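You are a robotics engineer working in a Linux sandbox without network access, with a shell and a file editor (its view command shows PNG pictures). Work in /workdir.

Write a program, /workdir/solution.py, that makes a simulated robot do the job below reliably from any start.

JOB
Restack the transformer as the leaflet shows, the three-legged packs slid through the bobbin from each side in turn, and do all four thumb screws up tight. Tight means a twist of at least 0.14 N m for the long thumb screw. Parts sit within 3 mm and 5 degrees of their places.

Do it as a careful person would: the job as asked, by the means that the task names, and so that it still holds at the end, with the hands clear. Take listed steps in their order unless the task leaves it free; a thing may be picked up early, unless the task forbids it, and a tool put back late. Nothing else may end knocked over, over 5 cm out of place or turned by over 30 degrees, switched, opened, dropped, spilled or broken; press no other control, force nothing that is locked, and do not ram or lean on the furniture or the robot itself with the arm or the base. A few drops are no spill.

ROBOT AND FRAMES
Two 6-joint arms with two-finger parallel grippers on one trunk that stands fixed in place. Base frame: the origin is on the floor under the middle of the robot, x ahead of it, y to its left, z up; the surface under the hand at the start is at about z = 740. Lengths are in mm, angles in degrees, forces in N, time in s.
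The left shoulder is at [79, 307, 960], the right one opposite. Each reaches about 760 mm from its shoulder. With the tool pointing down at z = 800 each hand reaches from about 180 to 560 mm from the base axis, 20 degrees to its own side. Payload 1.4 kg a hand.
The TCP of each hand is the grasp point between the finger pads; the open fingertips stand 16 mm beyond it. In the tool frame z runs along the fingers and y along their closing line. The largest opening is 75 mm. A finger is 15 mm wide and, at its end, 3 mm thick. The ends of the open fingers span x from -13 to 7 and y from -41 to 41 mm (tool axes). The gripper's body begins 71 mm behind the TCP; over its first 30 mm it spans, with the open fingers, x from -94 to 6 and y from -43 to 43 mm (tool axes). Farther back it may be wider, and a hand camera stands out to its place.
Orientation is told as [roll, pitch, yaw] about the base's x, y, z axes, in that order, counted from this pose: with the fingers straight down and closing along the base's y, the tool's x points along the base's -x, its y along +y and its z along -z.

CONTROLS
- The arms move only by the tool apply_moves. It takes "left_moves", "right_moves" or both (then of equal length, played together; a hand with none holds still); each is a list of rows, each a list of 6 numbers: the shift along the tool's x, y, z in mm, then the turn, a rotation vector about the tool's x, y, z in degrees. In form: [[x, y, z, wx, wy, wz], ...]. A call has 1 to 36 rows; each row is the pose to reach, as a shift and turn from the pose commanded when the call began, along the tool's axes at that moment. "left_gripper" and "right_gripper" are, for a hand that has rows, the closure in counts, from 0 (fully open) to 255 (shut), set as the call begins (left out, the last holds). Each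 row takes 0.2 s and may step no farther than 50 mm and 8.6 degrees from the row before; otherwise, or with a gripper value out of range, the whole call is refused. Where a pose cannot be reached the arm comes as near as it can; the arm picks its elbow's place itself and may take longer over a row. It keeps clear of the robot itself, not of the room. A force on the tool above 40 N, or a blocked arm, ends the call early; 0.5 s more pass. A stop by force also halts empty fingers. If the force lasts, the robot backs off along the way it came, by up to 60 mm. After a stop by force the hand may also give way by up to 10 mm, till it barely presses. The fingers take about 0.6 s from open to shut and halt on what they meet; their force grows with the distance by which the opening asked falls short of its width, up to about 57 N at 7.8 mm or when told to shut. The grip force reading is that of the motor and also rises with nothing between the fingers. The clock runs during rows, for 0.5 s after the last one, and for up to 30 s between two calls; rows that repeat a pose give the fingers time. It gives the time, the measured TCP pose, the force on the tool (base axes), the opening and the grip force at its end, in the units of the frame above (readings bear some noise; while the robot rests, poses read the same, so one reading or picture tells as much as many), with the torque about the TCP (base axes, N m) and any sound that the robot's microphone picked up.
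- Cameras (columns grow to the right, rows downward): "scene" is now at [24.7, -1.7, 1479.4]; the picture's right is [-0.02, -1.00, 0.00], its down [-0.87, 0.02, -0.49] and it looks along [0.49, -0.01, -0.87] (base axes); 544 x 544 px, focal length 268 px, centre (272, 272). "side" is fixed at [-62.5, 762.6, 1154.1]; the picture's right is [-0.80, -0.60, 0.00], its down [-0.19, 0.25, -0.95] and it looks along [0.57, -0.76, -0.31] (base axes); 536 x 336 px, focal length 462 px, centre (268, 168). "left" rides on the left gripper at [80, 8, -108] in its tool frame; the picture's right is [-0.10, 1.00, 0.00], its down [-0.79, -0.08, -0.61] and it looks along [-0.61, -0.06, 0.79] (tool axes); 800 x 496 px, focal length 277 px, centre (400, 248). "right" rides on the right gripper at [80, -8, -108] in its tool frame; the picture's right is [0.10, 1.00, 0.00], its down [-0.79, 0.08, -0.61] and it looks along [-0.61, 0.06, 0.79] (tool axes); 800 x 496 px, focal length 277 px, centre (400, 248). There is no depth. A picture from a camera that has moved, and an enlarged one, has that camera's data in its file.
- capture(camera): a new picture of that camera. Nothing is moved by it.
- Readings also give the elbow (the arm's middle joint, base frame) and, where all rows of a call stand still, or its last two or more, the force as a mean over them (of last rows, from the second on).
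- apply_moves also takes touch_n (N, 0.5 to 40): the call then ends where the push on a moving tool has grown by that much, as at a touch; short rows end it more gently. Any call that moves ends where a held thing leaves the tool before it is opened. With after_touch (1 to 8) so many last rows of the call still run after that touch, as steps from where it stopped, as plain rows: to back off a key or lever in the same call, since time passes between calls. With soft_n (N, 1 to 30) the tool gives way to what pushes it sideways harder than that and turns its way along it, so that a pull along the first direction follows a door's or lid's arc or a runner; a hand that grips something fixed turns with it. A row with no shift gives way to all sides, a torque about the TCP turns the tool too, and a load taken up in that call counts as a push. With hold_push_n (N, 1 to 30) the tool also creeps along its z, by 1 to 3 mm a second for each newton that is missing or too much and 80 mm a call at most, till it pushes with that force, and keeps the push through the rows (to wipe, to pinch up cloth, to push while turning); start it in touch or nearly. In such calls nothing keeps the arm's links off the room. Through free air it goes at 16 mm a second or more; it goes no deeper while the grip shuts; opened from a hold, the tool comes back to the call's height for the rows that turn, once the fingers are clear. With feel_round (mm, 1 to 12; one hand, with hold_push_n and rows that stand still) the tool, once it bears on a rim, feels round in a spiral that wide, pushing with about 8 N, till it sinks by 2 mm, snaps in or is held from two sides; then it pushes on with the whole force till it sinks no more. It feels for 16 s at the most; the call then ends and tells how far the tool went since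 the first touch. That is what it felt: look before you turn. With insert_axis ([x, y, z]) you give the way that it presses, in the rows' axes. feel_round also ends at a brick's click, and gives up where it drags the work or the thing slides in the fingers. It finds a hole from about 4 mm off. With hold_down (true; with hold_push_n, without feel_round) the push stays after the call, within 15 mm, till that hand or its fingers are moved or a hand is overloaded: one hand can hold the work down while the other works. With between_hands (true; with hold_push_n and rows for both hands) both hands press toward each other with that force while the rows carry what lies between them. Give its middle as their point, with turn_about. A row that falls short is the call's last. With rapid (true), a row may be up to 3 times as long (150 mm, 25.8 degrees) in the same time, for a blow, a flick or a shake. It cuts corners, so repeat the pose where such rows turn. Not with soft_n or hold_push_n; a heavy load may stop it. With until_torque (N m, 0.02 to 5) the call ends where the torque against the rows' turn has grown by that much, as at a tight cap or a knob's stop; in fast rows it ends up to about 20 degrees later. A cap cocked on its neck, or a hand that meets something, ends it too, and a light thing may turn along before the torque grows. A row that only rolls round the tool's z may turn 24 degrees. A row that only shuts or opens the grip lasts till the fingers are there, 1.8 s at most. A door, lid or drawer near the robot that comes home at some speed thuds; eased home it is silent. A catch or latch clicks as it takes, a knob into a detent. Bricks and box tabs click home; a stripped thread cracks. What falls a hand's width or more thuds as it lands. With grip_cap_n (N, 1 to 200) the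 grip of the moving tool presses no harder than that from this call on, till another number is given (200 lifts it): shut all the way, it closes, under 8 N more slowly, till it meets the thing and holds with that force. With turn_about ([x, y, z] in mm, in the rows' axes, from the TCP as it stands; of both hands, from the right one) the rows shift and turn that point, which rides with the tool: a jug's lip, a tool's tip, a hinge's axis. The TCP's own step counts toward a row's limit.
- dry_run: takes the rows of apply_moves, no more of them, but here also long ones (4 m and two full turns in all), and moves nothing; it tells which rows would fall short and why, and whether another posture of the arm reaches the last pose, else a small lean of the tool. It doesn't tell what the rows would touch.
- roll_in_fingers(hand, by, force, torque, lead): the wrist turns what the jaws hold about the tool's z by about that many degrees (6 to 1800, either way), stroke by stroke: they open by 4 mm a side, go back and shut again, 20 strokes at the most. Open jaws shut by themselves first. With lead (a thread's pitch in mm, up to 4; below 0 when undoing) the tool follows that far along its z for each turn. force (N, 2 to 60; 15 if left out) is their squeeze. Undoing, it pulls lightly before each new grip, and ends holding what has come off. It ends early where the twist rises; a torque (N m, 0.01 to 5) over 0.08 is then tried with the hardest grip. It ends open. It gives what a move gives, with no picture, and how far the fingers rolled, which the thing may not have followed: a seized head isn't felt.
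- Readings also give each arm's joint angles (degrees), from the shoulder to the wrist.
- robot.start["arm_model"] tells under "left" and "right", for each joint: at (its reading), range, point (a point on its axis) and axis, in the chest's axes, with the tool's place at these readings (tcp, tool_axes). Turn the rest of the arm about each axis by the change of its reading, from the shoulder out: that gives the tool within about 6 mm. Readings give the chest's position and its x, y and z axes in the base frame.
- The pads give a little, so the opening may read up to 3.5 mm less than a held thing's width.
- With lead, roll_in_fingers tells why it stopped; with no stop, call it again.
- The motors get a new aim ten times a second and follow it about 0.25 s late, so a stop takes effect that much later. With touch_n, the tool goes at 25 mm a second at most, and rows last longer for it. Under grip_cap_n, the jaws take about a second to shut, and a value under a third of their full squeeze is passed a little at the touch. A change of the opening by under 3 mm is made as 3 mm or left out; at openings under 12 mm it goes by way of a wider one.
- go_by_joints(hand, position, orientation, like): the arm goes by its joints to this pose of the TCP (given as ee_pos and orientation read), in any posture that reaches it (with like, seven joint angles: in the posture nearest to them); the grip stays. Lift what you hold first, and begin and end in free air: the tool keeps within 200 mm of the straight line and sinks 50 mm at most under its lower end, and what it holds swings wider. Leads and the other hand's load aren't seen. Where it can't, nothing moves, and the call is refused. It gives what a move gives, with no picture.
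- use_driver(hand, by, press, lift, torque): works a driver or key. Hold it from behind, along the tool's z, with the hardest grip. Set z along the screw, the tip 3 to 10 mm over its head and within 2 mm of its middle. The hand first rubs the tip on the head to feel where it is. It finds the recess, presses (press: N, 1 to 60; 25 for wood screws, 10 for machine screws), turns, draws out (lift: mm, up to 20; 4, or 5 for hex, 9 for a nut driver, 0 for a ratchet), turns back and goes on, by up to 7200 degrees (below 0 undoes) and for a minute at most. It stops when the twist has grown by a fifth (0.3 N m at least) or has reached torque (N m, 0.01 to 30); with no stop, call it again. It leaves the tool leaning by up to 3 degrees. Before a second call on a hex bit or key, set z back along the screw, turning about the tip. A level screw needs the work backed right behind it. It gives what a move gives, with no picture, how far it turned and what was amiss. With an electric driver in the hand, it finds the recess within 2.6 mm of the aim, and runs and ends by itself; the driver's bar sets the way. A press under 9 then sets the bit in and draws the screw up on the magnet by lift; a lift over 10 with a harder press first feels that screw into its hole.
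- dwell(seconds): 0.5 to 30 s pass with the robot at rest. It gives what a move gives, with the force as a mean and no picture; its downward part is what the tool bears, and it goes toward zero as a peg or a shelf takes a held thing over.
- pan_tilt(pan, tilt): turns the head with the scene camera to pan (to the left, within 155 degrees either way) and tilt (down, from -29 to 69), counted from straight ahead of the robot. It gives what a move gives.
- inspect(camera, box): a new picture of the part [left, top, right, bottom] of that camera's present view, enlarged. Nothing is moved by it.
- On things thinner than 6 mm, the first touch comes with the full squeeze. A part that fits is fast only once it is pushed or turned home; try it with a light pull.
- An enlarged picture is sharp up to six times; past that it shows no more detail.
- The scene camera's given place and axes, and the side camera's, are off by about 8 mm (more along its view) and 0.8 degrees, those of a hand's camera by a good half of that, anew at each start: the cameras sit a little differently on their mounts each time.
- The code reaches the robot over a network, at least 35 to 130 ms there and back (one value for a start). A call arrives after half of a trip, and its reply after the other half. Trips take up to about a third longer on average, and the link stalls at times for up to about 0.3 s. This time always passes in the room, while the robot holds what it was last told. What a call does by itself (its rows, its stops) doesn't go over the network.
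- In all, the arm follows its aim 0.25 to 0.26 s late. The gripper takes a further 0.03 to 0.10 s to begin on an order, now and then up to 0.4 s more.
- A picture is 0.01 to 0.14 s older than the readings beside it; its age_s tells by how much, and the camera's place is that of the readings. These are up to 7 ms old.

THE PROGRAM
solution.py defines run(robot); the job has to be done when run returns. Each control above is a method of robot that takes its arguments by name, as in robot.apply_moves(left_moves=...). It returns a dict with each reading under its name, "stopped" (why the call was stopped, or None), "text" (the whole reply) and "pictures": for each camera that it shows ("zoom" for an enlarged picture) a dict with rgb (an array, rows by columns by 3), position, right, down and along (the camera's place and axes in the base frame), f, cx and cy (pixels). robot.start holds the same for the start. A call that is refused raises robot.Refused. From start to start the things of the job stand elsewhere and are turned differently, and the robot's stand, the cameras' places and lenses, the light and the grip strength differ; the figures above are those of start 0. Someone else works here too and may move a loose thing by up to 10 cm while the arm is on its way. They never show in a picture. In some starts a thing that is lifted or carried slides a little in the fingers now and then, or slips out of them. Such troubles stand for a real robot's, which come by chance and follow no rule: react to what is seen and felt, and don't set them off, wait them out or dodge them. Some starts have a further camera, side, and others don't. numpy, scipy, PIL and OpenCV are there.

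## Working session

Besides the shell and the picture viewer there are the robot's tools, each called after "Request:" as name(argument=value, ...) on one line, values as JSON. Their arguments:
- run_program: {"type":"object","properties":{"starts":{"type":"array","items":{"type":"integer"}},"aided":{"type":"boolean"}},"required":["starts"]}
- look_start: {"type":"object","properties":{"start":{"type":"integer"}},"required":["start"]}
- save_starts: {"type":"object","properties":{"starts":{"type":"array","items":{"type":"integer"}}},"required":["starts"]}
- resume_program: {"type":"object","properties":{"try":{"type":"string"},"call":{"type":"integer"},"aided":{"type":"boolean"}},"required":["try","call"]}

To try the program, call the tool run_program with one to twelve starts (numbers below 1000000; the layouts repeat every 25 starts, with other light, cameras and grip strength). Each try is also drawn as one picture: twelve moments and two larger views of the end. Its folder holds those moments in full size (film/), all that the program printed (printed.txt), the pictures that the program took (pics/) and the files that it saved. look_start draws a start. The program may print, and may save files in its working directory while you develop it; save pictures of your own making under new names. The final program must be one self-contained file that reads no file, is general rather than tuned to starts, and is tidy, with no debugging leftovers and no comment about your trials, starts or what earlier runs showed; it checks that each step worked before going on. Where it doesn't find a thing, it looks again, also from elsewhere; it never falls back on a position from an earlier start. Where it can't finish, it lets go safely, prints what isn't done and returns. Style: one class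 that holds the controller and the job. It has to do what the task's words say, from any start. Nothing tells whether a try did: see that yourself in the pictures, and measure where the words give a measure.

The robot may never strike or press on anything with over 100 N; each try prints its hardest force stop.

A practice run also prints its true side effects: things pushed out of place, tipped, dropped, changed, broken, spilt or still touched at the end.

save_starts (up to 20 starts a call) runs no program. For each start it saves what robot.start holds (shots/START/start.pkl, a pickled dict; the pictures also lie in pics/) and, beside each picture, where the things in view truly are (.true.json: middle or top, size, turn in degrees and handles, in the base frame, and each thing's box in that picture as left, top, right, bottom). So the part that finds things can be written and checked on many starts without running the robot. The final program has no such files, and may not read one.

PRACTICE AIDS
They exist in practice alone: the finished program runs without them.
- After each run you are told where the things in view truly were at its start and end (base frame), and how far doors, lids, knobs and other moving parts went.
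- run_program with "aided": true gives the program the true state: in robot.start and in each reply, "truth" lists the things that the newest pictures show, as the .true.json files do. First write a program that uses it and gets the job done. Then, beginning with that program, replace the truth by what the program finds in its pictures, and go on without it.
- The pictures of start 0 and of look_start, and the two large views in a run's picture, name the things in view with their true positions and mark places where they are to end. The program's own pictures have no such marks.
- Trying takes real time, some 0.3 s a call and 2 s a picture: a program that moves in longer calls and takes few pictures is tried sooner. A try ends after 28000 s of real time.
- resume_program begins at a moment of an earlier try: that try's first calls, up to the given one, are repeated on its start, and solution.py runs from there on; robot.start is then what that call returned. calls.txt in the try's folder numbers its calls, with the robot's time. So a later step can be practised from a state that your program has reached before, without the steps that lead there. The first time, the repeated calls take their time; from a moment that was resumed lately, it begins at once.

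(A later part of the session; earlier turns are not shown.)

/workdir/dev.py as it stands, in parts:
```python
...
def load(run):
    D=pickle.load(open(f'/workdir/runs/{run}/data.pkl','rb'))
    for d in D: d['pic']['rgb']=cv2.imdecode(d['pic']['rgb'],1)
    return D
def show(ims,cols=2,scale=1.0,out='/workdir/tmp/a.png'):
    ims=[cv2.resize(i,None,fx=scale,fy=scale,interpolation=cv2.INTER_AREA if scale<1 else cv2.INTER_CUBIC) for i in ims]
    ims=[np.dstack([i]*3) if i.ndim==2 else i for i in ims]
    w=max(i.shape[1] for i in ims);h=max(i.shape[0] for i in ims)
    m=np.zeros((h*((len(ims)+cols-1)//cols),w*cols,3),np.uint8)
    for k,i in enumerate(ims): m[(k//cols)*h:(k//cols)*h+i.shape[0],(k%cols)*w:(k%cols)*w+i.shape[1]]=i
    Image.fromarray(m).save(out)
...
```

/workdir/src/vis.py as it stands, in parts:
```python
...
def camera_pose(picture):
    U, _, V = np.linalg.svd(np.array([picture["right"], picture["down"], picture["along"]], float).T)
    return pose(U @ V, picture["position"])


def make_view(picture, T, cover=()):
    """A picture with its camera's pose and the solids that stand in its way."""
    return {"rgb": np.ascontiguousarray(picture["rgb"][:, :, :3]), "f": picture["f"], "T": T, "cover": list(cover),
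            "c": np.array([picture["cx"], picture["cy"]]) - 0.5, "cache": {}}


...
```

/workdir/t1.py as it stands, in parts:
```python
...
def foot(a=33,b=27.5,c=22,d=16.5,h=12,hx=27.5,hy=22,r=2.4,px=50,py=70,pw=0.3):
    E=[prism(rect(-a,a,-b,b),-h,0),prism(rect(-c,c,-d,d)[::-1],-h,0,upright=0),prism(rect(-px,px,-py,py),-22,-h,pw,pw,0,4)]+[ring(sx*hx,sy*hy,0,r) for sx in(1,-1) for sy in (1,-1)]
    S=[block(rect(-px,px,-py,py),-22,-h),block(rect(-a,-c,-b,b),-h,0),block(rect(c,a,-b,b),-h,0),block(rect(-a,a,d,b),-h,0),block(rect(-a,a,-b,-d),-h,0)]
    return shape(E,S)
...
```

Request:
run_program(starts=[25,26,27,28,29,30,31,32,33,34,35,36], aided=true)

```text
start 25: the program crashed; ended at 7 s after 6 calls; force stops 0; side effects: none; picture: runs/008_start25/film.png
truly, at the start (base frame, mm): wound bobbin middle [403.0, 68.0, 779.0], turned -15.0 degrees; straight core pack middle [415.0, 285.0, 763.0], turned -90.0 degrees; three-legged core pack middle [415.0, -135.0, 763.0], turned -90.0 degrees; straight core pack middle [415.0, -225.0, 763.0], turned -90.0 degrees; three-legged core pack middle [415.0, 195.0, 763.0], turned 90.0 degrees; straight core pack middle [520.0, 285.0, 763.0], turned -90.0 degrees; three-legged core pack middle [520.0, -135.0, 763.0], turned -90.0 degrees; straight core pack middle [520.0, -225.0, 763.0], turned -90.0 degrees; three-legged core pack middle [520.0, 195.0, 763.0], turned 90.0 degrees; clamp bracket middle [506.0, -349.0, 759.0], turned -158.0 degrees; clamp bracket middle [526.0, 440.0, 754.0], turned 172.0 degrees; long thumb screw middle [669.0, -81.0, 753.0], turned 0.0 degrees; long thumb screw middle [645.0, -159.0, 758.0], turned -40.0 degrees; long thumb screw middle [659.0, -13.0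, 754.0], turned -26.0 degrees; long thumb screw middle [588.0, -223.0, 758.0], turned -163.0 degrees; transformer parts board middle [500.0, 30.0, 766.0], turned -90.0 degrees
truly, at the end (base frame, mm): wound bobbin middle [403.0, 68.0, 779.0], turned -15.0 degrees; straight core pack middle [415.0, 285.0, 763.0], turned -90.0 degrees; three-legged core pack middle [415.0, -135.0, 763.0], turned -90.0 degrees; straight core pack middle [415.0, -225.0, 763.0], turned -90.0 degrees; three-legged core pack middle [415.0, 195.0, 763.0], turned 90.0 degrees; straight core pack middle [520.0, 285.0, 763.0], turned -90.0 degrees; three-legged core pack middle [520.0, -135.0, 763.0], turned -90.0 degrees; straight core pack middle [520.0, -225.0, 763.0], turned -90.0 degrees; three-legged core pack middle [520.0, 195.0, 763.0], turned 90.0 degrees; clamp bracket middle [506.0, -349.0, 759.0], turned -158.0 degrees; clamp bracket middle [526.0, 440.0, 754.0], turned 172.0 degrees; long thumb screw middle [669.0, -81.0, 753.0], turned 0.0 degrees; long thumb screw middle [645.0, -159.0, 758.0], turned -40.0 degrees; long thumb screw middle [659.0, -13.0, 754.0], turned -26.0 degrees; long thumb screw middle [588.0, -223.0, 758.0], turned -163.0 degrees; khaki work shorts middle [478.0, -694.0, 775.0], its own corners (two of the hem, then the upper outer ends) [[465.0, -742.0, 741.0], [586.0, -734.0, 741.0], [595.0, -626.0, 744.0], [447.0, -602.0, 743.0]], the middle of its top edge [551.0, -673.0, 741.0], 17% lying open
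Traceback (most recent call last):
  File "solution.py", line 606, in run
    F=np.array(f[0]['centre']) if f else np.array(b[0]['centre'])+[10,0,0]; F[2]=774
                                                  ~^^^
IndexError: list index out of range

start 26: the program crashed; ended at 8 s after 6 calls; force stops 0; side effects: none; picture: runs/008_start26/film.png
truly, at the start (base frame, mm): wound bobbin middle [261.0, 6.0, 779.0], turned 18.0 degrees; straight core pack middle [315.0, 185.0, 763.0], turned -90.0 degrees; three-legged core pack middle [315.0, -235.0, 763.0], turned -90.0 degrees; straight core pack middle [315.0, -325.0, 763.0], turned -90.0 degrees; three-legged core pack middle [315.0, 95.0, 763.0], turned 90.0 degrees; straight core pack middle [420.0, 185.0, 763.0], turned -90.0 degrees; three-legged core pack middle [420.0, -235.0, 763.0], turned -90.0 degrees; straight core pack middle [420.0, -325.0, 763.0], turned -90.0 degrees; three-legged core pack middle [420.0, 95.0, 763.0], turned 90.0 degrees; clamp bracket middle [252.0, -395.0, 759.0], turned -18.0 degrees; clamp bracket middle [435.0, 294.0, 759.0], turned 74.0 degrees; long thumb screw middle [429.0, -290.0, 758.0], turned -109.0 degrees; long thumb screw middle [595.0, -59.0, 746.0], turned 42.0 degrees; long thumb screw middle [312.0, -383.0, 758.0], turned -119.0 degrees; long thumb screw middle [495.0, -344.0, 758.0], turned -141.0 degrees; transformer foot middle [410.0, -70.0, 763.0], turned -90.0 degrees
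truly, at the end (base frame, mm): wound bobbin middle [261.0, 6.0, 779.0], turned 18.0 degrees; straight core pack middle [315.0, 185.0, 763.0], turned -90.0 degrees; three-legged core pack middle [315.0, -235.0, 763.0], turned -90.0 degrees; straight core pack middle [315.0, -325.0, 763.0], turned -90.0 degrees; three-legged core pack middle [315.0, 95.0, 763.0], turned 90.0 degrees; straight core pack middle [420.0, 185.0, 763.0], turned -90.0 degrees; three-legged core pack middle [420.0, -235.0, 763.0], turned -90.0 degrees; straight core pack middle [420.0, -325.0, 763.0], turned -90.0 degrees; three-legged core pack middle [420.0, 95.0, 763.0], turned 90.0 degrees; clamp bracket middle [252.0, -395.0, 759.0], turned -18.0 degrees; clamp bracket middle [435.0, 294.0, 759.0], turned 74.0 degrees; long thumb screw middle [429.0, -290.0, 758.0], turned -109.0 degrees; long thumb screw middle [595.0, -59.0, 746.0], turned 42.0 degrees; long thumb screw middle [312.0, -383.0, 758.0], turned -119.0 degrees; long thumb screw middle [495.0, -344.0, 758.0], turned -141.0 degrees; towel middle [423.0, 650.0, 760.0], its own corners [[353.0, 692.0, 741.0], [311.0, 598.0, 756.0], [568.0, 609.0, 741.0], [519.0, 738.0, 741.0]], 28% lying open
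Traceback (most recent call last):
  File "solution.py", line 606, in run
    F=np.array(f[0]['centre']) if f else np.array(b[0]['centre'])+[10,0,0]; F[2]=774
                                                  ~^^^
IndexError: list index out of range

start 27: the program crashed; ended at 7 s after 6 calls; force stops 0; side effects: none; picture: runs/008_start27/film.png
truly, at the start (base frame, mm): wound bobbin middle [420.0, 115.0, 779.0], turned -86.0 degrees; straight core pack middle [415.0, 285.0, 763.0], turned -90.0 degrees; three-legged core pack middle [415.0, -135.0, 763.0], turned -90.0 degrees; straight core pack middle [415.0, -225.0, 763.0], turned -90.0 degrees; three-legged core pack middle [415.0, 195.0, 763.0], turned 90.0 degrees; straight core pack middle [520.0, 285.0, 763.0], turned -90.0 degrees; three-legged core pack middle [520.0, -135.0, 763.0], turned -90.0 degrees; straight core pack middle [520.0, -225.0, 763.0], turned -90.0 degrees; three-legged core pack middle [520.0, 195.0, 763.0], turned 90.0 degrees; clamp bracket middle [527.0, -379.0, 747.0], turned 81.0 degrees; clamp bracket middle [438.0, 346.0, 759.0], turned -38.0 degrees; long thumb screw middle [578.0, -260.0, 758.0], turned -49.0 degrees; long thumb screw middle [476.0, -268.0, 758.0], turned -52.0 degrees; long thumb screw middle [345.0, -276.0, 754.0], turned 156.0 degrees; long thumb screw middle [529.0, -251.0, 758.0], turned 78.0 degrees; transformer parts board middle [500.0, 30.0, 766.0], turned -90.0 degrees
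truly, at the end (base frame, mm): wound bobbin middle [420.0, 115.0, 779.0], turned -86.0 degrees; straight core pack middle [415.0, 285.0, 763.0], turned -90.0 degrees; three-legged core pack middle [415.0, -135.0, 763.0], turned -90.0 degrees; straight core pack middle [415.0, -225.0, 763.0], turned -90.0 degrees; three-legged core pack middle [415.0, 195.0, 763.0], turned 90.0 degrees; straight core pack middle [520.0, 285.0, 763.0], turned -90.0 degrees; three-legged core pack middle [520.0, -135.0, 763.0], turned -90.0 degrees; straight core pack middle [520.0, -225.0, 763.0], turned -90.0 degrees; three-legged core pack middle [520.0, 195.0, 763.0], turned 90.0 degrees; clamp bracket middle [527.0, -379.0, 747.0], turned 81.0 degrees; clamp bracket middle [438.0, 346.0, 759.0], turned -38.0 degrees; long thumb screw middle [578.0, -260.0, 758.0], turned -49.0 degrees; long thumb screw middle [476.0, -268.0, 758.0], turned -52.0 degrees; long thumb screw middle [345.0, -276.0, 754.0], turned 156.0 degrees; long thumb screw middle [529.0, -251.0, 758.0], turned 78.0 degrees; khaki work shorts middle [478.0, -694.0, 775.0], its own corners (two of the hem, then the upper outer ends) [[465.0, -742.0, 741.0], [586.0, -734.0, 741.0], [595.0, -626.0, 744.0], [447.0, -602.0, 743.0]], the middle of its top edge [551.0, -673.0, 741.0], 17% lying open
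Traceback (most recent call last):
  File "solution.py", line 606, in run
    F=np.array(f[0]['centre']) if f else np.array(b[0]['centre'])+[10,0,0]; F[2]=774
                                                  ~^^^
IndexError: list index out of range

start 28: the program crashed; ended at 6 s after 6 calls; force stops 0; side effects: none; picture: runs/008_start28/film.png
truly, at the start (base frame, mm): wound bobbin middle [405.0, 49.0, 779.0], turned -14.0 degrees; straight core pack middle [415.0, 285.0, 763.0], turned -90.0 degrees; three-legged core pack middle [415.0, -135.0, 763.0], turned -90.0 degrees; straight core pack middle [415.0, -225.0, 763.0], turned -90.0 degrees; three-legged core pack middle [415.0, 195.0, 763.0], turned 90.0 degrees; straight core pack middle [520.0, 285.0, 763.0], turned -90.0 degrees; three-legged core pack middle [520.0, -135.0, 763.0], turned -90.0 degrees; straight core pack middle [520.0, -225.0, 763.0], turned -90.0 degrees; three-legged core pack middle [520.0, 195.0, 763.0], turned 90.0 degrees; clamp bracket middle [498.0, -334.0, 759.0], turned 125.0 degrees; clamp bracket middle [416.0, 383.0, 759.0], turned 18.0 degrees; long thumb screw middle [655.0, -265.0, 754.0], turned -18.0 degrees; long thumb screw middle [556.0, -264.0, 758.0], turned 15.0 degrees; long thumb screw middle [626.0, 86.0, 758.0], turned 27.0 degrees; long thumb screw middle [510.0, -192.0, 758.0], turned -112.0 degrees; transformer parts board middle [500.0, 30.0, 766.0], turned -90.0 degrees
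truly, at the end (base frame, mm): wound bobbin middle [405.0, 49.0, 779.0], turned -14.0 degrees; straight core pack middle [415.0, 285.0, 763.0], turned -90.0 degrees; three-legged core pack middle [415.0, -135.0, 763.0], turned -90.0 degrees; straight core pack middle [415.0, -225.0, 763.0], turned -90.0 degrees; three-legged core pack middle [415.0, 195.0, 763.0], turned 90.0 degrees; straight core pack middle [520.0, 285.0, 763.0], turned -90.0 degrees; three-legged core pack middle [520.0, -135.0, 763.0], turned -90.0 degrees; straight core pack middle [520.0, -225.0, 763.0], turned -90.0 degrees; three-legged core pack middle [520.0, 195.0, 763.0], turned 90.0 degrees; clamp bracket middle [498.0, -334.0, 759.0], turned 125.0 degrees; clamp bracket middle [416.0, 383.0, 759.0], turned 18.0 degrees; long thumb screw middle [655.0, -265.0, 754.0], turned -18.0 degrees; long thumb screw middle [556.0, -264.0, 758.0], turned 15.0 degrees; long thumb screw middle [626.0, 86.0, 758.0], turned 27.0 degrees; long thumb screw middle [510.0, -192.0, 758.0], turned -112.0 degrees; khaki work shorts middle [478.0, -694.0, 775.0], its own corners (two of the hem, then the upper outer ends) [[465.0, -742.0, 741.0], [586.0, -734.0, 741.0], [595.0, -626.0, 744.0], [447.0, -602.0, 743.0]], the middle of its top edge [551.0, -673.0, 741.0], 17% lying open
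Traceback (most recent call last):
  File "solution.py", line 606, in run
    F=np.array(f[0]['centre']) if f else np.array(b[0]['centre'])+[10,0,0]; F[2]=774
                                                  ~^^^
IndexError: list index out of range

start 29: the program crashed; ended at 6 s after 6 calls; force stops 0; side effects: none; picture: runs/008_start29/film.png
truly, at the start (base frame, mm): wound bobbin middle [310.0, 20.0, 779.0], turned -50.0 degrees; straight core pack middle [315.0, 285.0, 763.0], turned -90.0 degrees; three-legged core pack middle [315.0, -135.0, 763.0], turned -90.0 degrees; straight core pack middle [315.0, -225.0, 763.0], turned -90.0 degrees; three-legged core pack middle [315.0, 195.0, 763.0], turned 90.0 degrees; straight core pack middle [420.0, 285.0, 763.0], turned -90.0 degrees; three-legged core pack middle [420.0, -135.0, 763.0], turned -90.0 degrees; straight core pack middle [420.0, -225.0, 763.0], turned -90.0 degrees; three-legged core pack middle [420.0, 195.0, 763.0], turned 90.0 degrees; clamp bracket middle [353.0, -379.0, 755.0], turned 156.0 degrees; clamp bracket middle [292.0, 403.0, 759.0], turned -78.0 degrees; long thumb screw middle [378.0, -262.0, 758.0], turned 7.0 degrees; long thumb screw middle [266.0, -286.0, 758.0], turned -179.0 degrees; long thumb screw middle [574.0, 40.0, 746.0], turned -11.0 degrees; long thumb screw middle [332.0, -257.0, 758.0], turned 119.0 degrees; transformer parts board middle [400.0, 30.0, 766.0], turned -90.0 degrees
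truly, at the end (base frame, mm): wound bobbin middle [310.0, 20.0, 779.0], turned -50.0 degrees; straight core pack middle [315.0, 285.0, 763.0], turned -90.0 degrees; three-legged core pack middle [315.0, -135.0, 763.0], turned -90.0 degrees; straight core pack middle [315.0, -225.0, 763.0], turned -90.0 degrees; three-legged core pack middle [315.0, 195.0, 763.0], turned 90.0 degrees; straight core pack middle [420.0, 285.0, 763.0], turned -90.0 degrees; three-legged core pack middle [420.0, -135.0, 763.0], turned -90.0 degrees; straight core pack middle [420.0, -225.0, 763.0], turned -90.0 degrees; three-legged core pack middle [420.0, 195.0, 763.0], turned 90.0 degrees; clamp bracket middle [353.0, -379.0, 755.0], turned 156.0 degrees; clamp bracket middle [292.0, 403.0, 759.0], turned -78.0 degrees; long thumb screw middle [378.0, -262.0, 758.0], turned 7.0 degrees; long thumb screw middle [266.0, -286.0, 758.0], turned -179.0 degrees; long thumb screw middle [574.0, 40.0, 746.0], turned -11.0 degrees; long thumb screw middle [332.0, -257.0, 758.0], turned 119.0 degrees; khaki work shorts middle [378.0, -694.0, 775.0], its own corners (two of the hem, then the upper outer ends) [[365.0, -742.0, 741.0], [486.0, -734.0, 741.0], [495.0, -626.0, 744.0], [347.0, -602.0, 743.0]], the middle of its top edge [451.0, -673.0, 741.0], 17% lying open
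Traceback (most recent call last):
  File "solution.py", line 606, in run
    F=np.array(f[0]['centre']) if f else np.array(b[0]['centre'])+[10,0,0]; F[2]=774
                                                  ~^^^
IndexError: list index out of range

start 30: the program crashed; ended at 9 s after 6 calls; force stops 0; side effects: none; picture: runs/008_start30/film.png
truly, at the start (base frame, mm): wound bobbin middle [443.0, 238.0, 779.0], turned 180.0 degrees; straight core pack middle [315.0, 385.0, 763.0], turned -90.0 degrees; three-legged core pack middle [315.0, -35.0, 763.0], turned -90.0 degrees; straight core pack middle [315.0, -125.0, 763.0], turned -90.0 degrees; three-legged core pack middle [315.0, 296.0, 763.0], turned 90.0 degrees; straight core pack middle [420.0, 385.0, 763.0], turned -90.0 degrees; three-legged core pack middle [420.0, -35.0, 763.0], turned -90.0 degrees; straight core pack middle [420.0, -125.0, 763.0], turned -90.0 degrees; three-legged core pack middle [420.0, 296.0, 763.0], turned 90.0 degrees; clamp bracket middle [298.0, -245.0, 759.0], turned -165.0 degrees; clamp bracket middle [370.0, 554.0, 747.0], turned -56.0 degrees; long thumb screw middle [530.0, 243.0, 758.0], turned -19.0 degrees; long thumb screw middle [493.0, -195.0, 758.0], turned 136.0 degrees; long thumb screw middle [554.0, -50.0, 754.0], turned -97.0 degrees; long thumb screw middle [555.0, -198.0, 754.0], turned -43.0 degrees; transformer foot middle [410.0, 130.0, 763.0], turned -90.0 degrees
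truly, at the end (base frame, mm): wound bobbin middle [443.0, 238.0, 779.0], turned 180.0 degrees; straight core pack middle [315.0, 385.0, 763.0], turned -90.0 degrees; three-legged core pack middle [315.0, -35.0, 763.0], turned -90.0 degrees; straight core pack middle [315.0, -125.0, 763.0], turned -90.0 degrees; three-legged core pack middle [315.0, 296.0, 763.0], turned 90.0 degrees; straight core pack middle [420.0, 385.0, 763.0], turned -90.0 degrees; three-legged core pack middle [420.0, -35.0, 763.0], turned -90.0 degrees; straight core pack middle [420.0, -125.0, 763.0], turned -90.0 degrees; three-legged core pack middle [420.0, 296.0, 763.0], turned 90.0 degrees; clamp bracket middle [298.0, -245.0, 759.0], turned -165.0 degrees; clamp bracket middle [370.0, 554.0, 747.0], turned -56.0 degrees; long thumb screw middle [530.0, 243.0, 758.0], turned -19.0 degrees; long thumb screw middle [493.0, -195.0, 758.0], turned 136.0 degrees; long thumb screw middle [554.0, -50.0, 754.0], turned -97.0 degrees; long thumb screw middle [555.0, -198.0, 754.0], turned -43.0 degrees; khaki work shorts middle [379.0, -594.0, 775.0], its own corners (two of the hem, then the upper outer ends) [[365.0, -642.0, 741.0], [486.0, -634.0, 741.0], [496.0, -526.0, 744.0], [347.0, -502.0, 743.0]], the middle of its top edge [451.0, -572.0, 741.0], 17% lying open
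Traceback (most recent call last):
  File "solution.py", line 606, in run
    F=np.array(f[0]['centre']) if f else np.array(b[0]['centre'])+[10,0,0]; F[2]=774
                                                  ~^^^
IndexError: list index out of range

start 31: the program crashed; ended at 9 s after 6 calls; force stops 0; side effects: none; picture: runs/008_start31/film.png
truly, at the start (base frame, mm): wound bobbin middle [318.0, 151.0, 779.0], turned 92.0 degrees; straight core pack middle [315.0, 335.0, 763.0], turned -90.0 degrees; three-legged core pack middle [315.0, -85.0, 763.0], turned -90.0 degrees; straight core pack middle [315.0, -175.0, 763.0], turned -90.0 degrees; three-legged core pack middle [315.0, 245.0, 763.0], turned 90.0 degrees; straight core pack middle [420.0, 335.0, 763.0], turned -90.0 degrees; three-legged core pack middle [420.0, -85.0, 763.0], turned -90.0 degrees; straight core pack middle [420.0, -175.0, 763.0], turned -90.0 degrees; three-legged core pack middle [420.0, 245.0, 763.0], turned 90.0 degrees; clamp bracket middle [478.0, -283.0, 759.0], turned -168.0 degrees; clamp bracket middle [447.0, 474.0, 758.0], turned 52.0 degrees; long thumb screw middle [566.0, 1.0, 753.0], turned -24.0 degrees; long thumb screw middle [488.0, -86.0, 758.0], turned 39.0 degrees; long thumb screw middle [222.0, -27.0, 746.0], turned 166.0 degrees; long thumb screw middle [293.0, -137.0, 758.0], turned -98.0 degrees; transformer foot middle [410.0, 80.0, 763.0], turned -90.0 degrees
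truly, at the end (base frame, mm): wound bobbin middle [318.0, 151.0, 779.0], turned 92.0 degrees; straight core pack middle [315.0, 335.0, 763.0], turned -90.0 degrees; three-legged core pack middle [315.0, -85.0, 763.0], turned -90.0 degrees; straight core pack middle [315.0, -175.0, 763.0], turned -90.0 degrees; three-legged core pack middle [315.0, 245.0, 763.0], turned 90.0 degrees; straight core pack middle [420.0, 335.0, 763.0], turned -90.0 degrees; three-legged core pack middle [420.0, -85.0, 763.0], turned -90.0 degrees; straight core pack middle [420.0, -175.0, 763.0], turned -90.0 degrees; three-legged core pack middle [420.0, 245.0, 763.0], turned 90.0 degrees; clamp bracket middle [478.0, -283.0, 759.0], turned -168.0 degrees; clamp bracket middle [447.0, 474.0, 758.0], turned 52.0 degrees; long thumb screw middle [566.0, 1.0, 753.0], turned -24.0 degrees; long thumb screw middle [488.0, -86.0, 758.0], turned 39.0 degrees; long thumb screw middle [222.0, -27.0, 746.0], turned 166.0 degrees; long thumb screw middle [293.0, -137.0, 758.0], turned -98.0 degrees; khaki work shorts middle [378.0, -644.0, 775.0], its own corners (two of the hem, then the upper outer ends) [[365.0, -692.0, 741.0], [486.0, -684.0, 741.0], [495.0, -576.0, 744.0], [347.0, -552.0, 743.0]], the middle of its top edge [451.0, -623.0, 741.0], 17% lying open
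Traceback (most recent call last):
  File "solution.py", line 606, in run
    F=np.array(f[0]['centre']) if f else np.array(b[0]['centre'])+[10,0,0]; F[2]=774
                                                  ~^^^
IndexError: list index out of range

start 32: the program crashed; ended at 7 s after 6 calls; force stops 0; side effects: none; picture: runs/008_start32/film.png
truly, at the start (base frame, mm): wound bobbin middle [545.0, 184.0, 779.0], turned -85.0 degrees; straight core pack middle [415.0, 335.0, 763.0], turned -90.0 degrees; three-legged core pack middle [415.0, -85.0, 763.0], turned -90.0 degrees; straight core pack middle [415.0, -175.0, 763.0], turned -90.0 degrees; three-legged core pack middle [415.0, 246.0, 763.0], turned 90.0 degrees; straight core pack middle [520.0, 335.0, 763.0], turned -90.0 degrees; three-legged core pack middle [520.0, -85.0, 763.0], turned -90.0 degrees; straight core pack middle [520.0, -175.0, 763.0], turned -90.0 degrees; three-legged core pack middle [520.0, 246.0, 763.0], turned 90.0 degrees; clamp bracket middle [564.0, -322.0, 756.0], turned 153.0 degrees; clamp bracket middle [548.0, 464.0, 759.0], turned 39.0 degrees; long thumb screw middle [666.0, -22.0, 752.0], turned 35.0 degrees; long thumb screw middle [612.0, 90.0, 758.0], turned 86.0 degrees; long thumb screw middle [456.0, -207.0, 758.0], turned 9.0 degrees; long thumb screw middle [362.0, -228.0, 758.0], turned 178.0 degrees; transformer parts board middle [500.0, 80.0, 766.0], turned -90.0 degrees
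truly, at the end (base frame, mm): wound bobbin middle [545.0, 184.0, 779.0], turned -85.0 degrees; straight core pack middle [415.0, 335.0, 763.0], turned -90.0 degrees; three-legged core pack middle [415.0, -85.0, 763.0], turned -90.0 degrees; straight core pack middle [415.0, -175.0, 763.0], turned -90.0 degrees; three-legged core pack middle [415.0, 246.0, 763.0], turned 90.0 degrees; straight core pack middle [520.0, 335.0, 763.0], turned -90.0 degrees; three-legged core pack middle [520.0, -85.0, 763.0], turned -90.0 degrees; straight core pack middle [520.0, -175.0, 763.0], turned -90.0 degrees; three-legged core pack middle [520.0, 246.0, 763.0], turned 90.0 degrees; clamp bracket middle [564.0, -322.0, 756.0], turned 153.0 degrees; clamp bracket middle [548.0, 464.0, 759.0], turned 39.0 degrees; long thumb screw middle [666.0, -22.0, 752.0], turned 35.0 degrees; long thumb screw middle [612.0, 90.0, 758.0], turned 86.0 degrees; long thumb screw middle [456.0, -207.0, 758.0], turned 9.0 degrees; long thumb screw middle [362.0, -228.0, 758.0], turned 178.0 degrees; khaki work shorts middle [479.0, -644.0, 775.0], its own corners (two of the hem, then the upper outer ends) [[465.0, -692.0, 741.0], [586.0, -684.0, 741.0], [596.0, -576.0, 744.0], [447.0, -552.0, 743.0]], the middle of its top edge [551.0, -622.0, 741.0], 17% lying open
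Traceback (most recent call last):
  File "solution.py", line 606, in run
    F=np.array(f[0]['centre']) if f else np.array(b[0]['centre'])+[10,0,0]; F[2]=774
                                                  ~^^^
IndexError: list index out of range

start 33: the program crashed; ended at 7 s after 6 calls; force stops 0; side effects: none; picture: runs/008_start33/film.png
truly, at the start (base frame, mm): wound bobbin middle [492.0, 157.0, 779.0], turned -8.0 degrees; straight core pack middle [315.0, 285.0, 763.0], turned -90.0 degrees; three-legged core pack middle [315.0, -135.0, 763.0], turned -90.0 degrees; straight core pack middle [315.0, -225.0, 763.0], turned -90.0 degrees; three-legged core pack middle [315.0, 195.0, 763.0], turned 90.0 degrees; straight core pack middle [420.0, 285.0, 763.0], turned -90.0 degrees; three-legged core pack middle [420.0, -135.0, 763.0], turned -90.0 degrees; straight core pack middle [420.0, -225.0, 763.0], turned -90.0 degrees; three-legged core pack middle [420.0, 195.0, 763.0], turned 90.0 degrees; clamp bracket middle [455.0, -380.0, 747.0], turned 81.0 degrees; clamp bracket middle [388.0, 393.0, 759.0], turned 154.0 degrees; long thumb screw middle [543.0, 26.0, 763.0], turned -36.0 degrees; long thumb screw middle [556.0, -268.0, 754.0], turned -114.0 degrees; long thumb screw middle [494.0, -170.0, 758.0], turned 140.0 degrees; long thumb screw middle [542.0, -183.0, 758.0], turned -172.0 degrees; transformer parts board middle [400.0, 30.0, 766.0], turned -90.0 degrees
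truly, at the end (base frame, mm): wound bobbin middle [492.0, 157.0, 779.0], turned -8.0 degrees; straight core pack middle [315.0, 285.0, 763.0], turned -90.0 degrees; three-legged core pack middle [315.0, -135.0, 763.0], turned -90.0 degrees; straight core pack middle [315.0, -225.0, 763.0], turned -90.0 degrees; three-legged core pack middle [315.0, 195.0, 763.0], turned 90.0 degrees; straight core pack middle [420.0, 285.0, 763.0], turned -90.0 degrees; three-legged core pack middle [420.0, -135.0, 763.0], turned -90.0 degrees; straight core pack middle [420.0, -225.0, 763.0], turned -90.0 degrees; three-legged core pack middle [420.0, 195.0, 763.0], turned 90.0 degrees; clamp bracket middle [455.0, -380.0, 747.0], turned 81.0 degrees; clamp bracket middle [388.0, 393.0, 759.0], turned 154.0 degrees; long thumb screw middle [543.0, 26.0, 763.0], turned -36.0 degrees; long thumb screw middle [556.0, -268.0, 754.0], turned -114.0 degrees; long thumb screw middle [494.0, -170.0, 758.0], turned 140.0 degrees; long thumb screw middle [542.0, -183.0, 758.0], turned -172.0 degrees; khaki work shorts middle [378.0, -694.0, 775.0], its own corners (two of the hem, then the upper outer ends) [[365.0, -742.0, 741.0], [486.0, -734.0, 741.0], [495.0, -626.0, 744.0], [347.0, -602.0, 743.0]], the middle of its top edge [451.0, -673.0, 741.0], 17% lying open
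Traceback (most recent call last):
  File "solution.py", line 606, in run
    F=np.array(f[0]['centre']) if f else np.array(b[0]['centre'])+[10,0,0]; F[2]=774
                                                  ~^^^
IndexError: list index out of range

start 34: the program crashed; ended at 7 s after 6 calls; force stops 0; side effects: none; picture: runs/008_start34/film.png
truly, at the start (base frame, mm): wound bobbin middle [308.0, 133.0, 779.0], turned -60.0 degrees; straight core pack middle [315.0, 385.0, 763.0], turned -90.0 degrees; three-legged core pack middle [315.0, -35.0, 763.0], turned -90.0 degrees; straight core pack middle [315.0, -125.0, 763.0], turned -90.0 degrees; three-legged core pack middle [315.0, 296.0, 763.0], turned 90.0 degrees; straight core pack middle [420.0, 385.0, 763.0], turned -90.0 degrees; three-legged core pack middle [420.0, -35.0, 763.0], turned -90.0 degrees; straight core pack middle [420.0, -125.0, 763.0], turned -90.0 degrees; three-legged core pack middle [420.0, 296.0, 763.0], turned 90.0 degrees; clamp bracket middle [508.0, -256.0, 759.0], turned 135.0 degrees; clamp bracket middle [348.0, 496.0, 759.0], turned -30.0 degrees; long thumb screw middle [389.0, -198.0, 758.0], turned -74.0 degrees; long thumb screw middle [567.0, -101.0, 753.0], turned 3.0 degrees; long thumb screw middle [274.0, -94.0, 758.0], turned -75.0 degrees; long thumb screw middle [549.0, -59.0, 758.0], turned -17.0 degrees; transformer parts board middle [400.0, 130.0, 766.0], turned -90.0 degrees
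truly, at the end (base frame, mm): wound bobbin middle [308.0, 133.0, 779.0], turned -60.0 degrees; straight core pack middle [315.0, 385.0, 763.0], turned -90.0 degrees; three-legged core pack middle [315.0, -35.0, 763.0], turned -90.0 degrees; straight core pack middle [315.0, -125.0, 763.0], turned -90.0 degrees; three-legged core pack middle [315.0, 296.0, 763.0], turned 90.0 degrees; straight core pack middle [420.0, 385.0, 763.0], turned -90.0 degrees; three-legged core pack middle [420.0, -35.0, 763.0], turned -90.0 degrees; straight core pack middle [420.0, -125.0, 763.0], turned -90.0 degrees; three-legged core pack middle [420.0, 296.0, 763.0], turned 90.0 degrees; clamp bracket middle [508.0, -256.0, 759.0], turned 135.0 degrees; clamp bracket middle [348.0, 496.0, 759.0], turned -30.0 degrees; long thumb screw middle [389.0, -198.0, 758.0], turned -74.0 degrees; long thumb screw middle [567.0, -101.0, 753.0], turned 3.0 degrees; long thumb screw middle [274.0, -94.0, 758.0], turned -75.0 degrees; long thumb screw middle [549.0, -59.0, 758.0], turned -17.0 degrees; khaki work shorts middle [379.0, -594.0, 775.0], its own corners (two of the hem, then the upper outer ends) [[365.0, -642.0, 741.0], [486.0, -634.0, 741.0], [496.0, -526.0, 744.0], [347.0, -502.0, 743.0]], the middle of its top edge [451.0, -572.0, 741.0], 17% lying open
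Traceback (most recent call last):
  File "solution.py", line 606, in run
    F=np.array(f[0]['centre']) if f else np.array(b[0]['centre'])+[10,0,0]; F[2]=774
                                                  ~^^^
IndexError: list index out of range

start 35: the program crashed; ended at 7 s after 6 calls; force stops 0; side effects: none; picture: runs/008_start35/film.png
truly, at the start (base frame, mm): wound bobbin middle [507.0, -50.0, 779.0], turned -167.0 degrees; straight core pack middle [315.0, 185.0, 763.0], turned -90.0 degrees; three-legged core pack middle [315.0, -235.0, 763.0], turned -90.0 degrees; straight core pack middle [315.0, -325.0, 763.0], turned -90.0 degrees; three-legged core pack middle [315.0, 95.0, 763.0], turned 90.0 degrees; straight core pack middle [420.0, 185.0, 763.0], turned -90.0 degrees; three-legged core pack middle [420.0, -235.0, 763.0], turned -90.0 degrees; straight core pack middle [420.0, -325.0, 763.0], turned -90.0 degrees; three-legged core pack middle [420.0, 95.0, 763.0], turned 90.0 degrees; clamp bracket middle [410.0, -427.0, 759.0], turned 100.0 degrees; clamp bracket middle [310.0, 349.0, 747.0], turned -82.0 degrees; long thumb screw middle [564.0, 5.0, 753.0], turned -28.0 degrees; long thumb screw middle [527.0, -384.0, 758.0], turned 99.0 degrees; long thumb screw middle [499.0, -287.0, 761.0], turned 56.0 degrees; long thumb screw middle [490.0, -262.0, 758.0], turned 18.0 degrees; transformer parts board middle [400.0, -70.0, 766.0], turned -90.0 degrees
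truly, at the end (base frame, mm): wound bobbin middle [507.0, -50.0, 779.0], turned -167.0 degrees; straight core pack middle [315.0, 185.0, 763.0], turned -90.0 degrees; three-legged core pack middle [315.0, -235.0, 763.0], turned -90.0 degrees; straight core pack middle [315.0, -325.0, 763.0], turned -90.0 degrees; three-legged core pack middle [315.0, 95.0, 763.0], turned 90.0 degrees; straight core pack middle [420.0, 185.0, 763.0], turned -90.0 degrees; three-legged core pack middle [420.0, -235.0, 763.0], turned -90.0 degrees; straight core pack middle [420.0, -325.0, 763.0], turned -90.0 degrees; three-legged core pack middle [420.0, 95.0, 763.0], turned 90.0 degrees; clamp bracket middle [410.0, -427.0, 759.0], turned 100.0 degrees; clamp bracket middle [310.0, 349.0, 747.0], turned -82.0 degrees; long thumb screw middle [564.0, 5.0, 753.0], turned -28.0 degrees; long thumb screw middle [527.0, -384.0, 758.0], turned 99.0 degrees; long thumb screw middle [499.0, -287.0, 761.0], turned 56.0 degrees; long thumb screw middle [490.0, -262.0, 758.0], turned 18.0 degrees; towel middle [423.0, 650.0, 760.0], its own corners [[353.0, 692.0, 741.0], [311.0, 598.0, 756.0], [568.0, 609.0, 741.0], [519.0, 738.0, 741.0]], 28% lying open
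Traceback (most recent call last):
  File "solution.py", line 606, in run
    F=np.array(f[0]['centre']) if f else np.array(b[0]['centre'])+[10,0,0]; F[2]=774
                                                  ~^^^
IndexError: list index out of range

start 36: the program crashed; ended at 6 s after 6 calls; force stops 0; side effects: none; picture: runs/008_start36/film.png
truly, at the start (base frame, mm): wound bobbin middle [561.0, -42.0, 779.0], turned 127.0 degrees; straight core pack middle [365.0, 235.0, 763.0], turned -90.0 degrees; three-legged core pack middle [365.0, -185.0, 763.0], turned -90.0 degrees; straight core pack middle [365.0, -275.0, 763.0], turned -90.0 degrees; three-legged core pack middle [365.0, 145.0, 763.0], turned 90.0 degrees; straight core pack middle [470.0, 235.0, 763.0], turned -90.0 degrees; three-legged core pack middle [470.0, -185.0, 763.0], turned -90.0 degrees; straight core pack middle [470.0, -275.0, 763.0], turned -90.0 degrees; three-legged core pack middle [470.0, 145.0, 763.0], turned 90.0 degrees; clamp bracket middle [565.0, -382.0, 759.0], turned 75.0 degrees; clamp bracket middle [481.0, 369.0, 759.0], turned -22.0 degrees; long thumb screw middle [297.0, -326.0, 754.0], turned 92.0 degrees; long thumb screw middle [534.0, -234.0, 758.0], turned -86.0 degrees; long thumb screw middle [623.0, -150.0, 746.0], turned 22.0 degrees; long thumb screw middle [439.0, -328.0, 758.0], turned 27.0 degrees; transformer parts board middle [450.0, -20.0, 766.0], turned -90.0 degrees
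truly, at the end (base frame, mm): wound bobbin middle [561.0, -42.0, 779.0], turned 127.0 degrees; straight core pack middle [365.0, 235.0, 763.0], turned -90.0 degrees; three-legged core pack middle [365.0, -185.0, 763.0], turned -90.0 degrees; straight core pack middle [365.0, -275.0, 763.0], turned -90.0 degrees; three-legged core pack middle [365.0, 145.0, 763.0], turned 90.0 degrees; straight core pack middle [470.0, 235.0, 763.0], turned -90.0 degrees; three-legged core pack middle [470.0, -185.0, 763.0], turned -90.0 degrees; straight core pack middle [470.0, -275.0, 763.0], turned -90.0 degrees; three-legged core pack middle [470.0, 145.0, 763.0], turned 90.0 degrees; clamp bracket middle [565.0, -382.0, 759.0], turned 75.0 degrees; clamp bracket middle [481.0, 369.0, 759.0], turned -22.0 degrees; long thumb screw middle [297.0, -326.0, 754.0], turned 92.0 degrees; long thumb screw middle [534.0, -234.0, 758.0], turned -86.0 degrees; long thumb screw middle [623.0, -150.0, 746.0], turned 22.0 degrees; long thumb screw middle [439.0, -328.0, 758.0], turned 27.0 degrees; khaki work shorts middle [428.0, -744.0, 775.0], its own corners (two of the hem, then the upper outer ends) [[415.0, -792.0, 741.0], [536.0, -784.0, 741.0], [545.0, -676.0, 744.0], [397.0, -652.0, 743.0]], the middle of its top edge [501.0, -723.0, 741.0], 17% lying open
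Traceback (most recent call last):
  File "solution.py", line 606, in run
    F=np.array(f[0]['centre']) if f else np.array(b[0]['centre'])+[10,0,0]; F[2]=774
                                                  ~^^^
IndexError: list index out of range
```

```bash
cd /workdir
cat > t8.py <<'EOF'
from dev import *
out=[]
for r in ('005_start0','005_start8','005_start10'):
    D=[d for d in load(r) if d['tag']=='tile']
    print(len(D),D[0].keys(),[ (round(d['pic']['f']),round(d['pic']['cx']),round(d['pic']['cy'])) for d in D])
    f=D[0]['pic']['f']; cx=max(d['pic']['cx'] for d in D); cy=max(d['pic']['cy'] for d in D)
    W=int(cx-min(d['pic']['cx'] for d in D)+544);H=int(cy-min(d['pic']['cy'] for d in D)+544)
    img=np.zeros((H,W,3),np.uint8)
    for d in D:
        p=d['pic'];k=f/p['f']; M=np.array([[k,0,(cx-.5)-k*(p['cx']-.5)],[0,k,(cy-.5)-k*(p['cy']-.5)]])
        w=cv2.warpAffine(p['rgb'],M,(W,H),flags=cv2.INTER_CUBIC,borderMode=cv2.BORDER_REPLICATE); m=cv2.warpAffine(np.ones((544,544),np.uint8),M,(W,H),flags=cv2.INTER_NEAREST)
        img[m>0]=w[m>0]
    p=dict(D[0]['pic'],rgb=img,cx=cx,cy=cy); out.append(make_view(p,camera_pose(p)))
pickle.dump(out,open('tmp/mosaics.pkl','wb'))
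show([v['rgb'] for v in out[:2]],1,1)
EOF
python3 t8.py
```

```text
8 dict_keys(['tag', 'cam', 'pic', 'r', 'C']) [(1335, -264, 145), (1335, -220, 404), (1335, 100, 165), (1335, 100, 419), (1335, 454, 182), (1335, 419, 434), (1335, 808, 200), (1335, 729, 449)]
8 dict_keys(['tag', 'cam', 'pic', 'r', 'C']) [(1106, -200, 30), (1106, -160, 277), (1117, 121, 50), (1106, 122, 294), (1106, 439, 75), (1106, 399, 309), (1106, 749, 95), (1106, 674, 327)]
8 dict_keys(['tag', 'cam', 'pic', 'r', 'C']) [(1277, -260, 122), (1277, -150, 377), (1277, 80, 67), (1277, 155, 334), (1277, 442, 10), (1277, 469, 290), (1277, 818, -50), (1277, 804, 240)]
```

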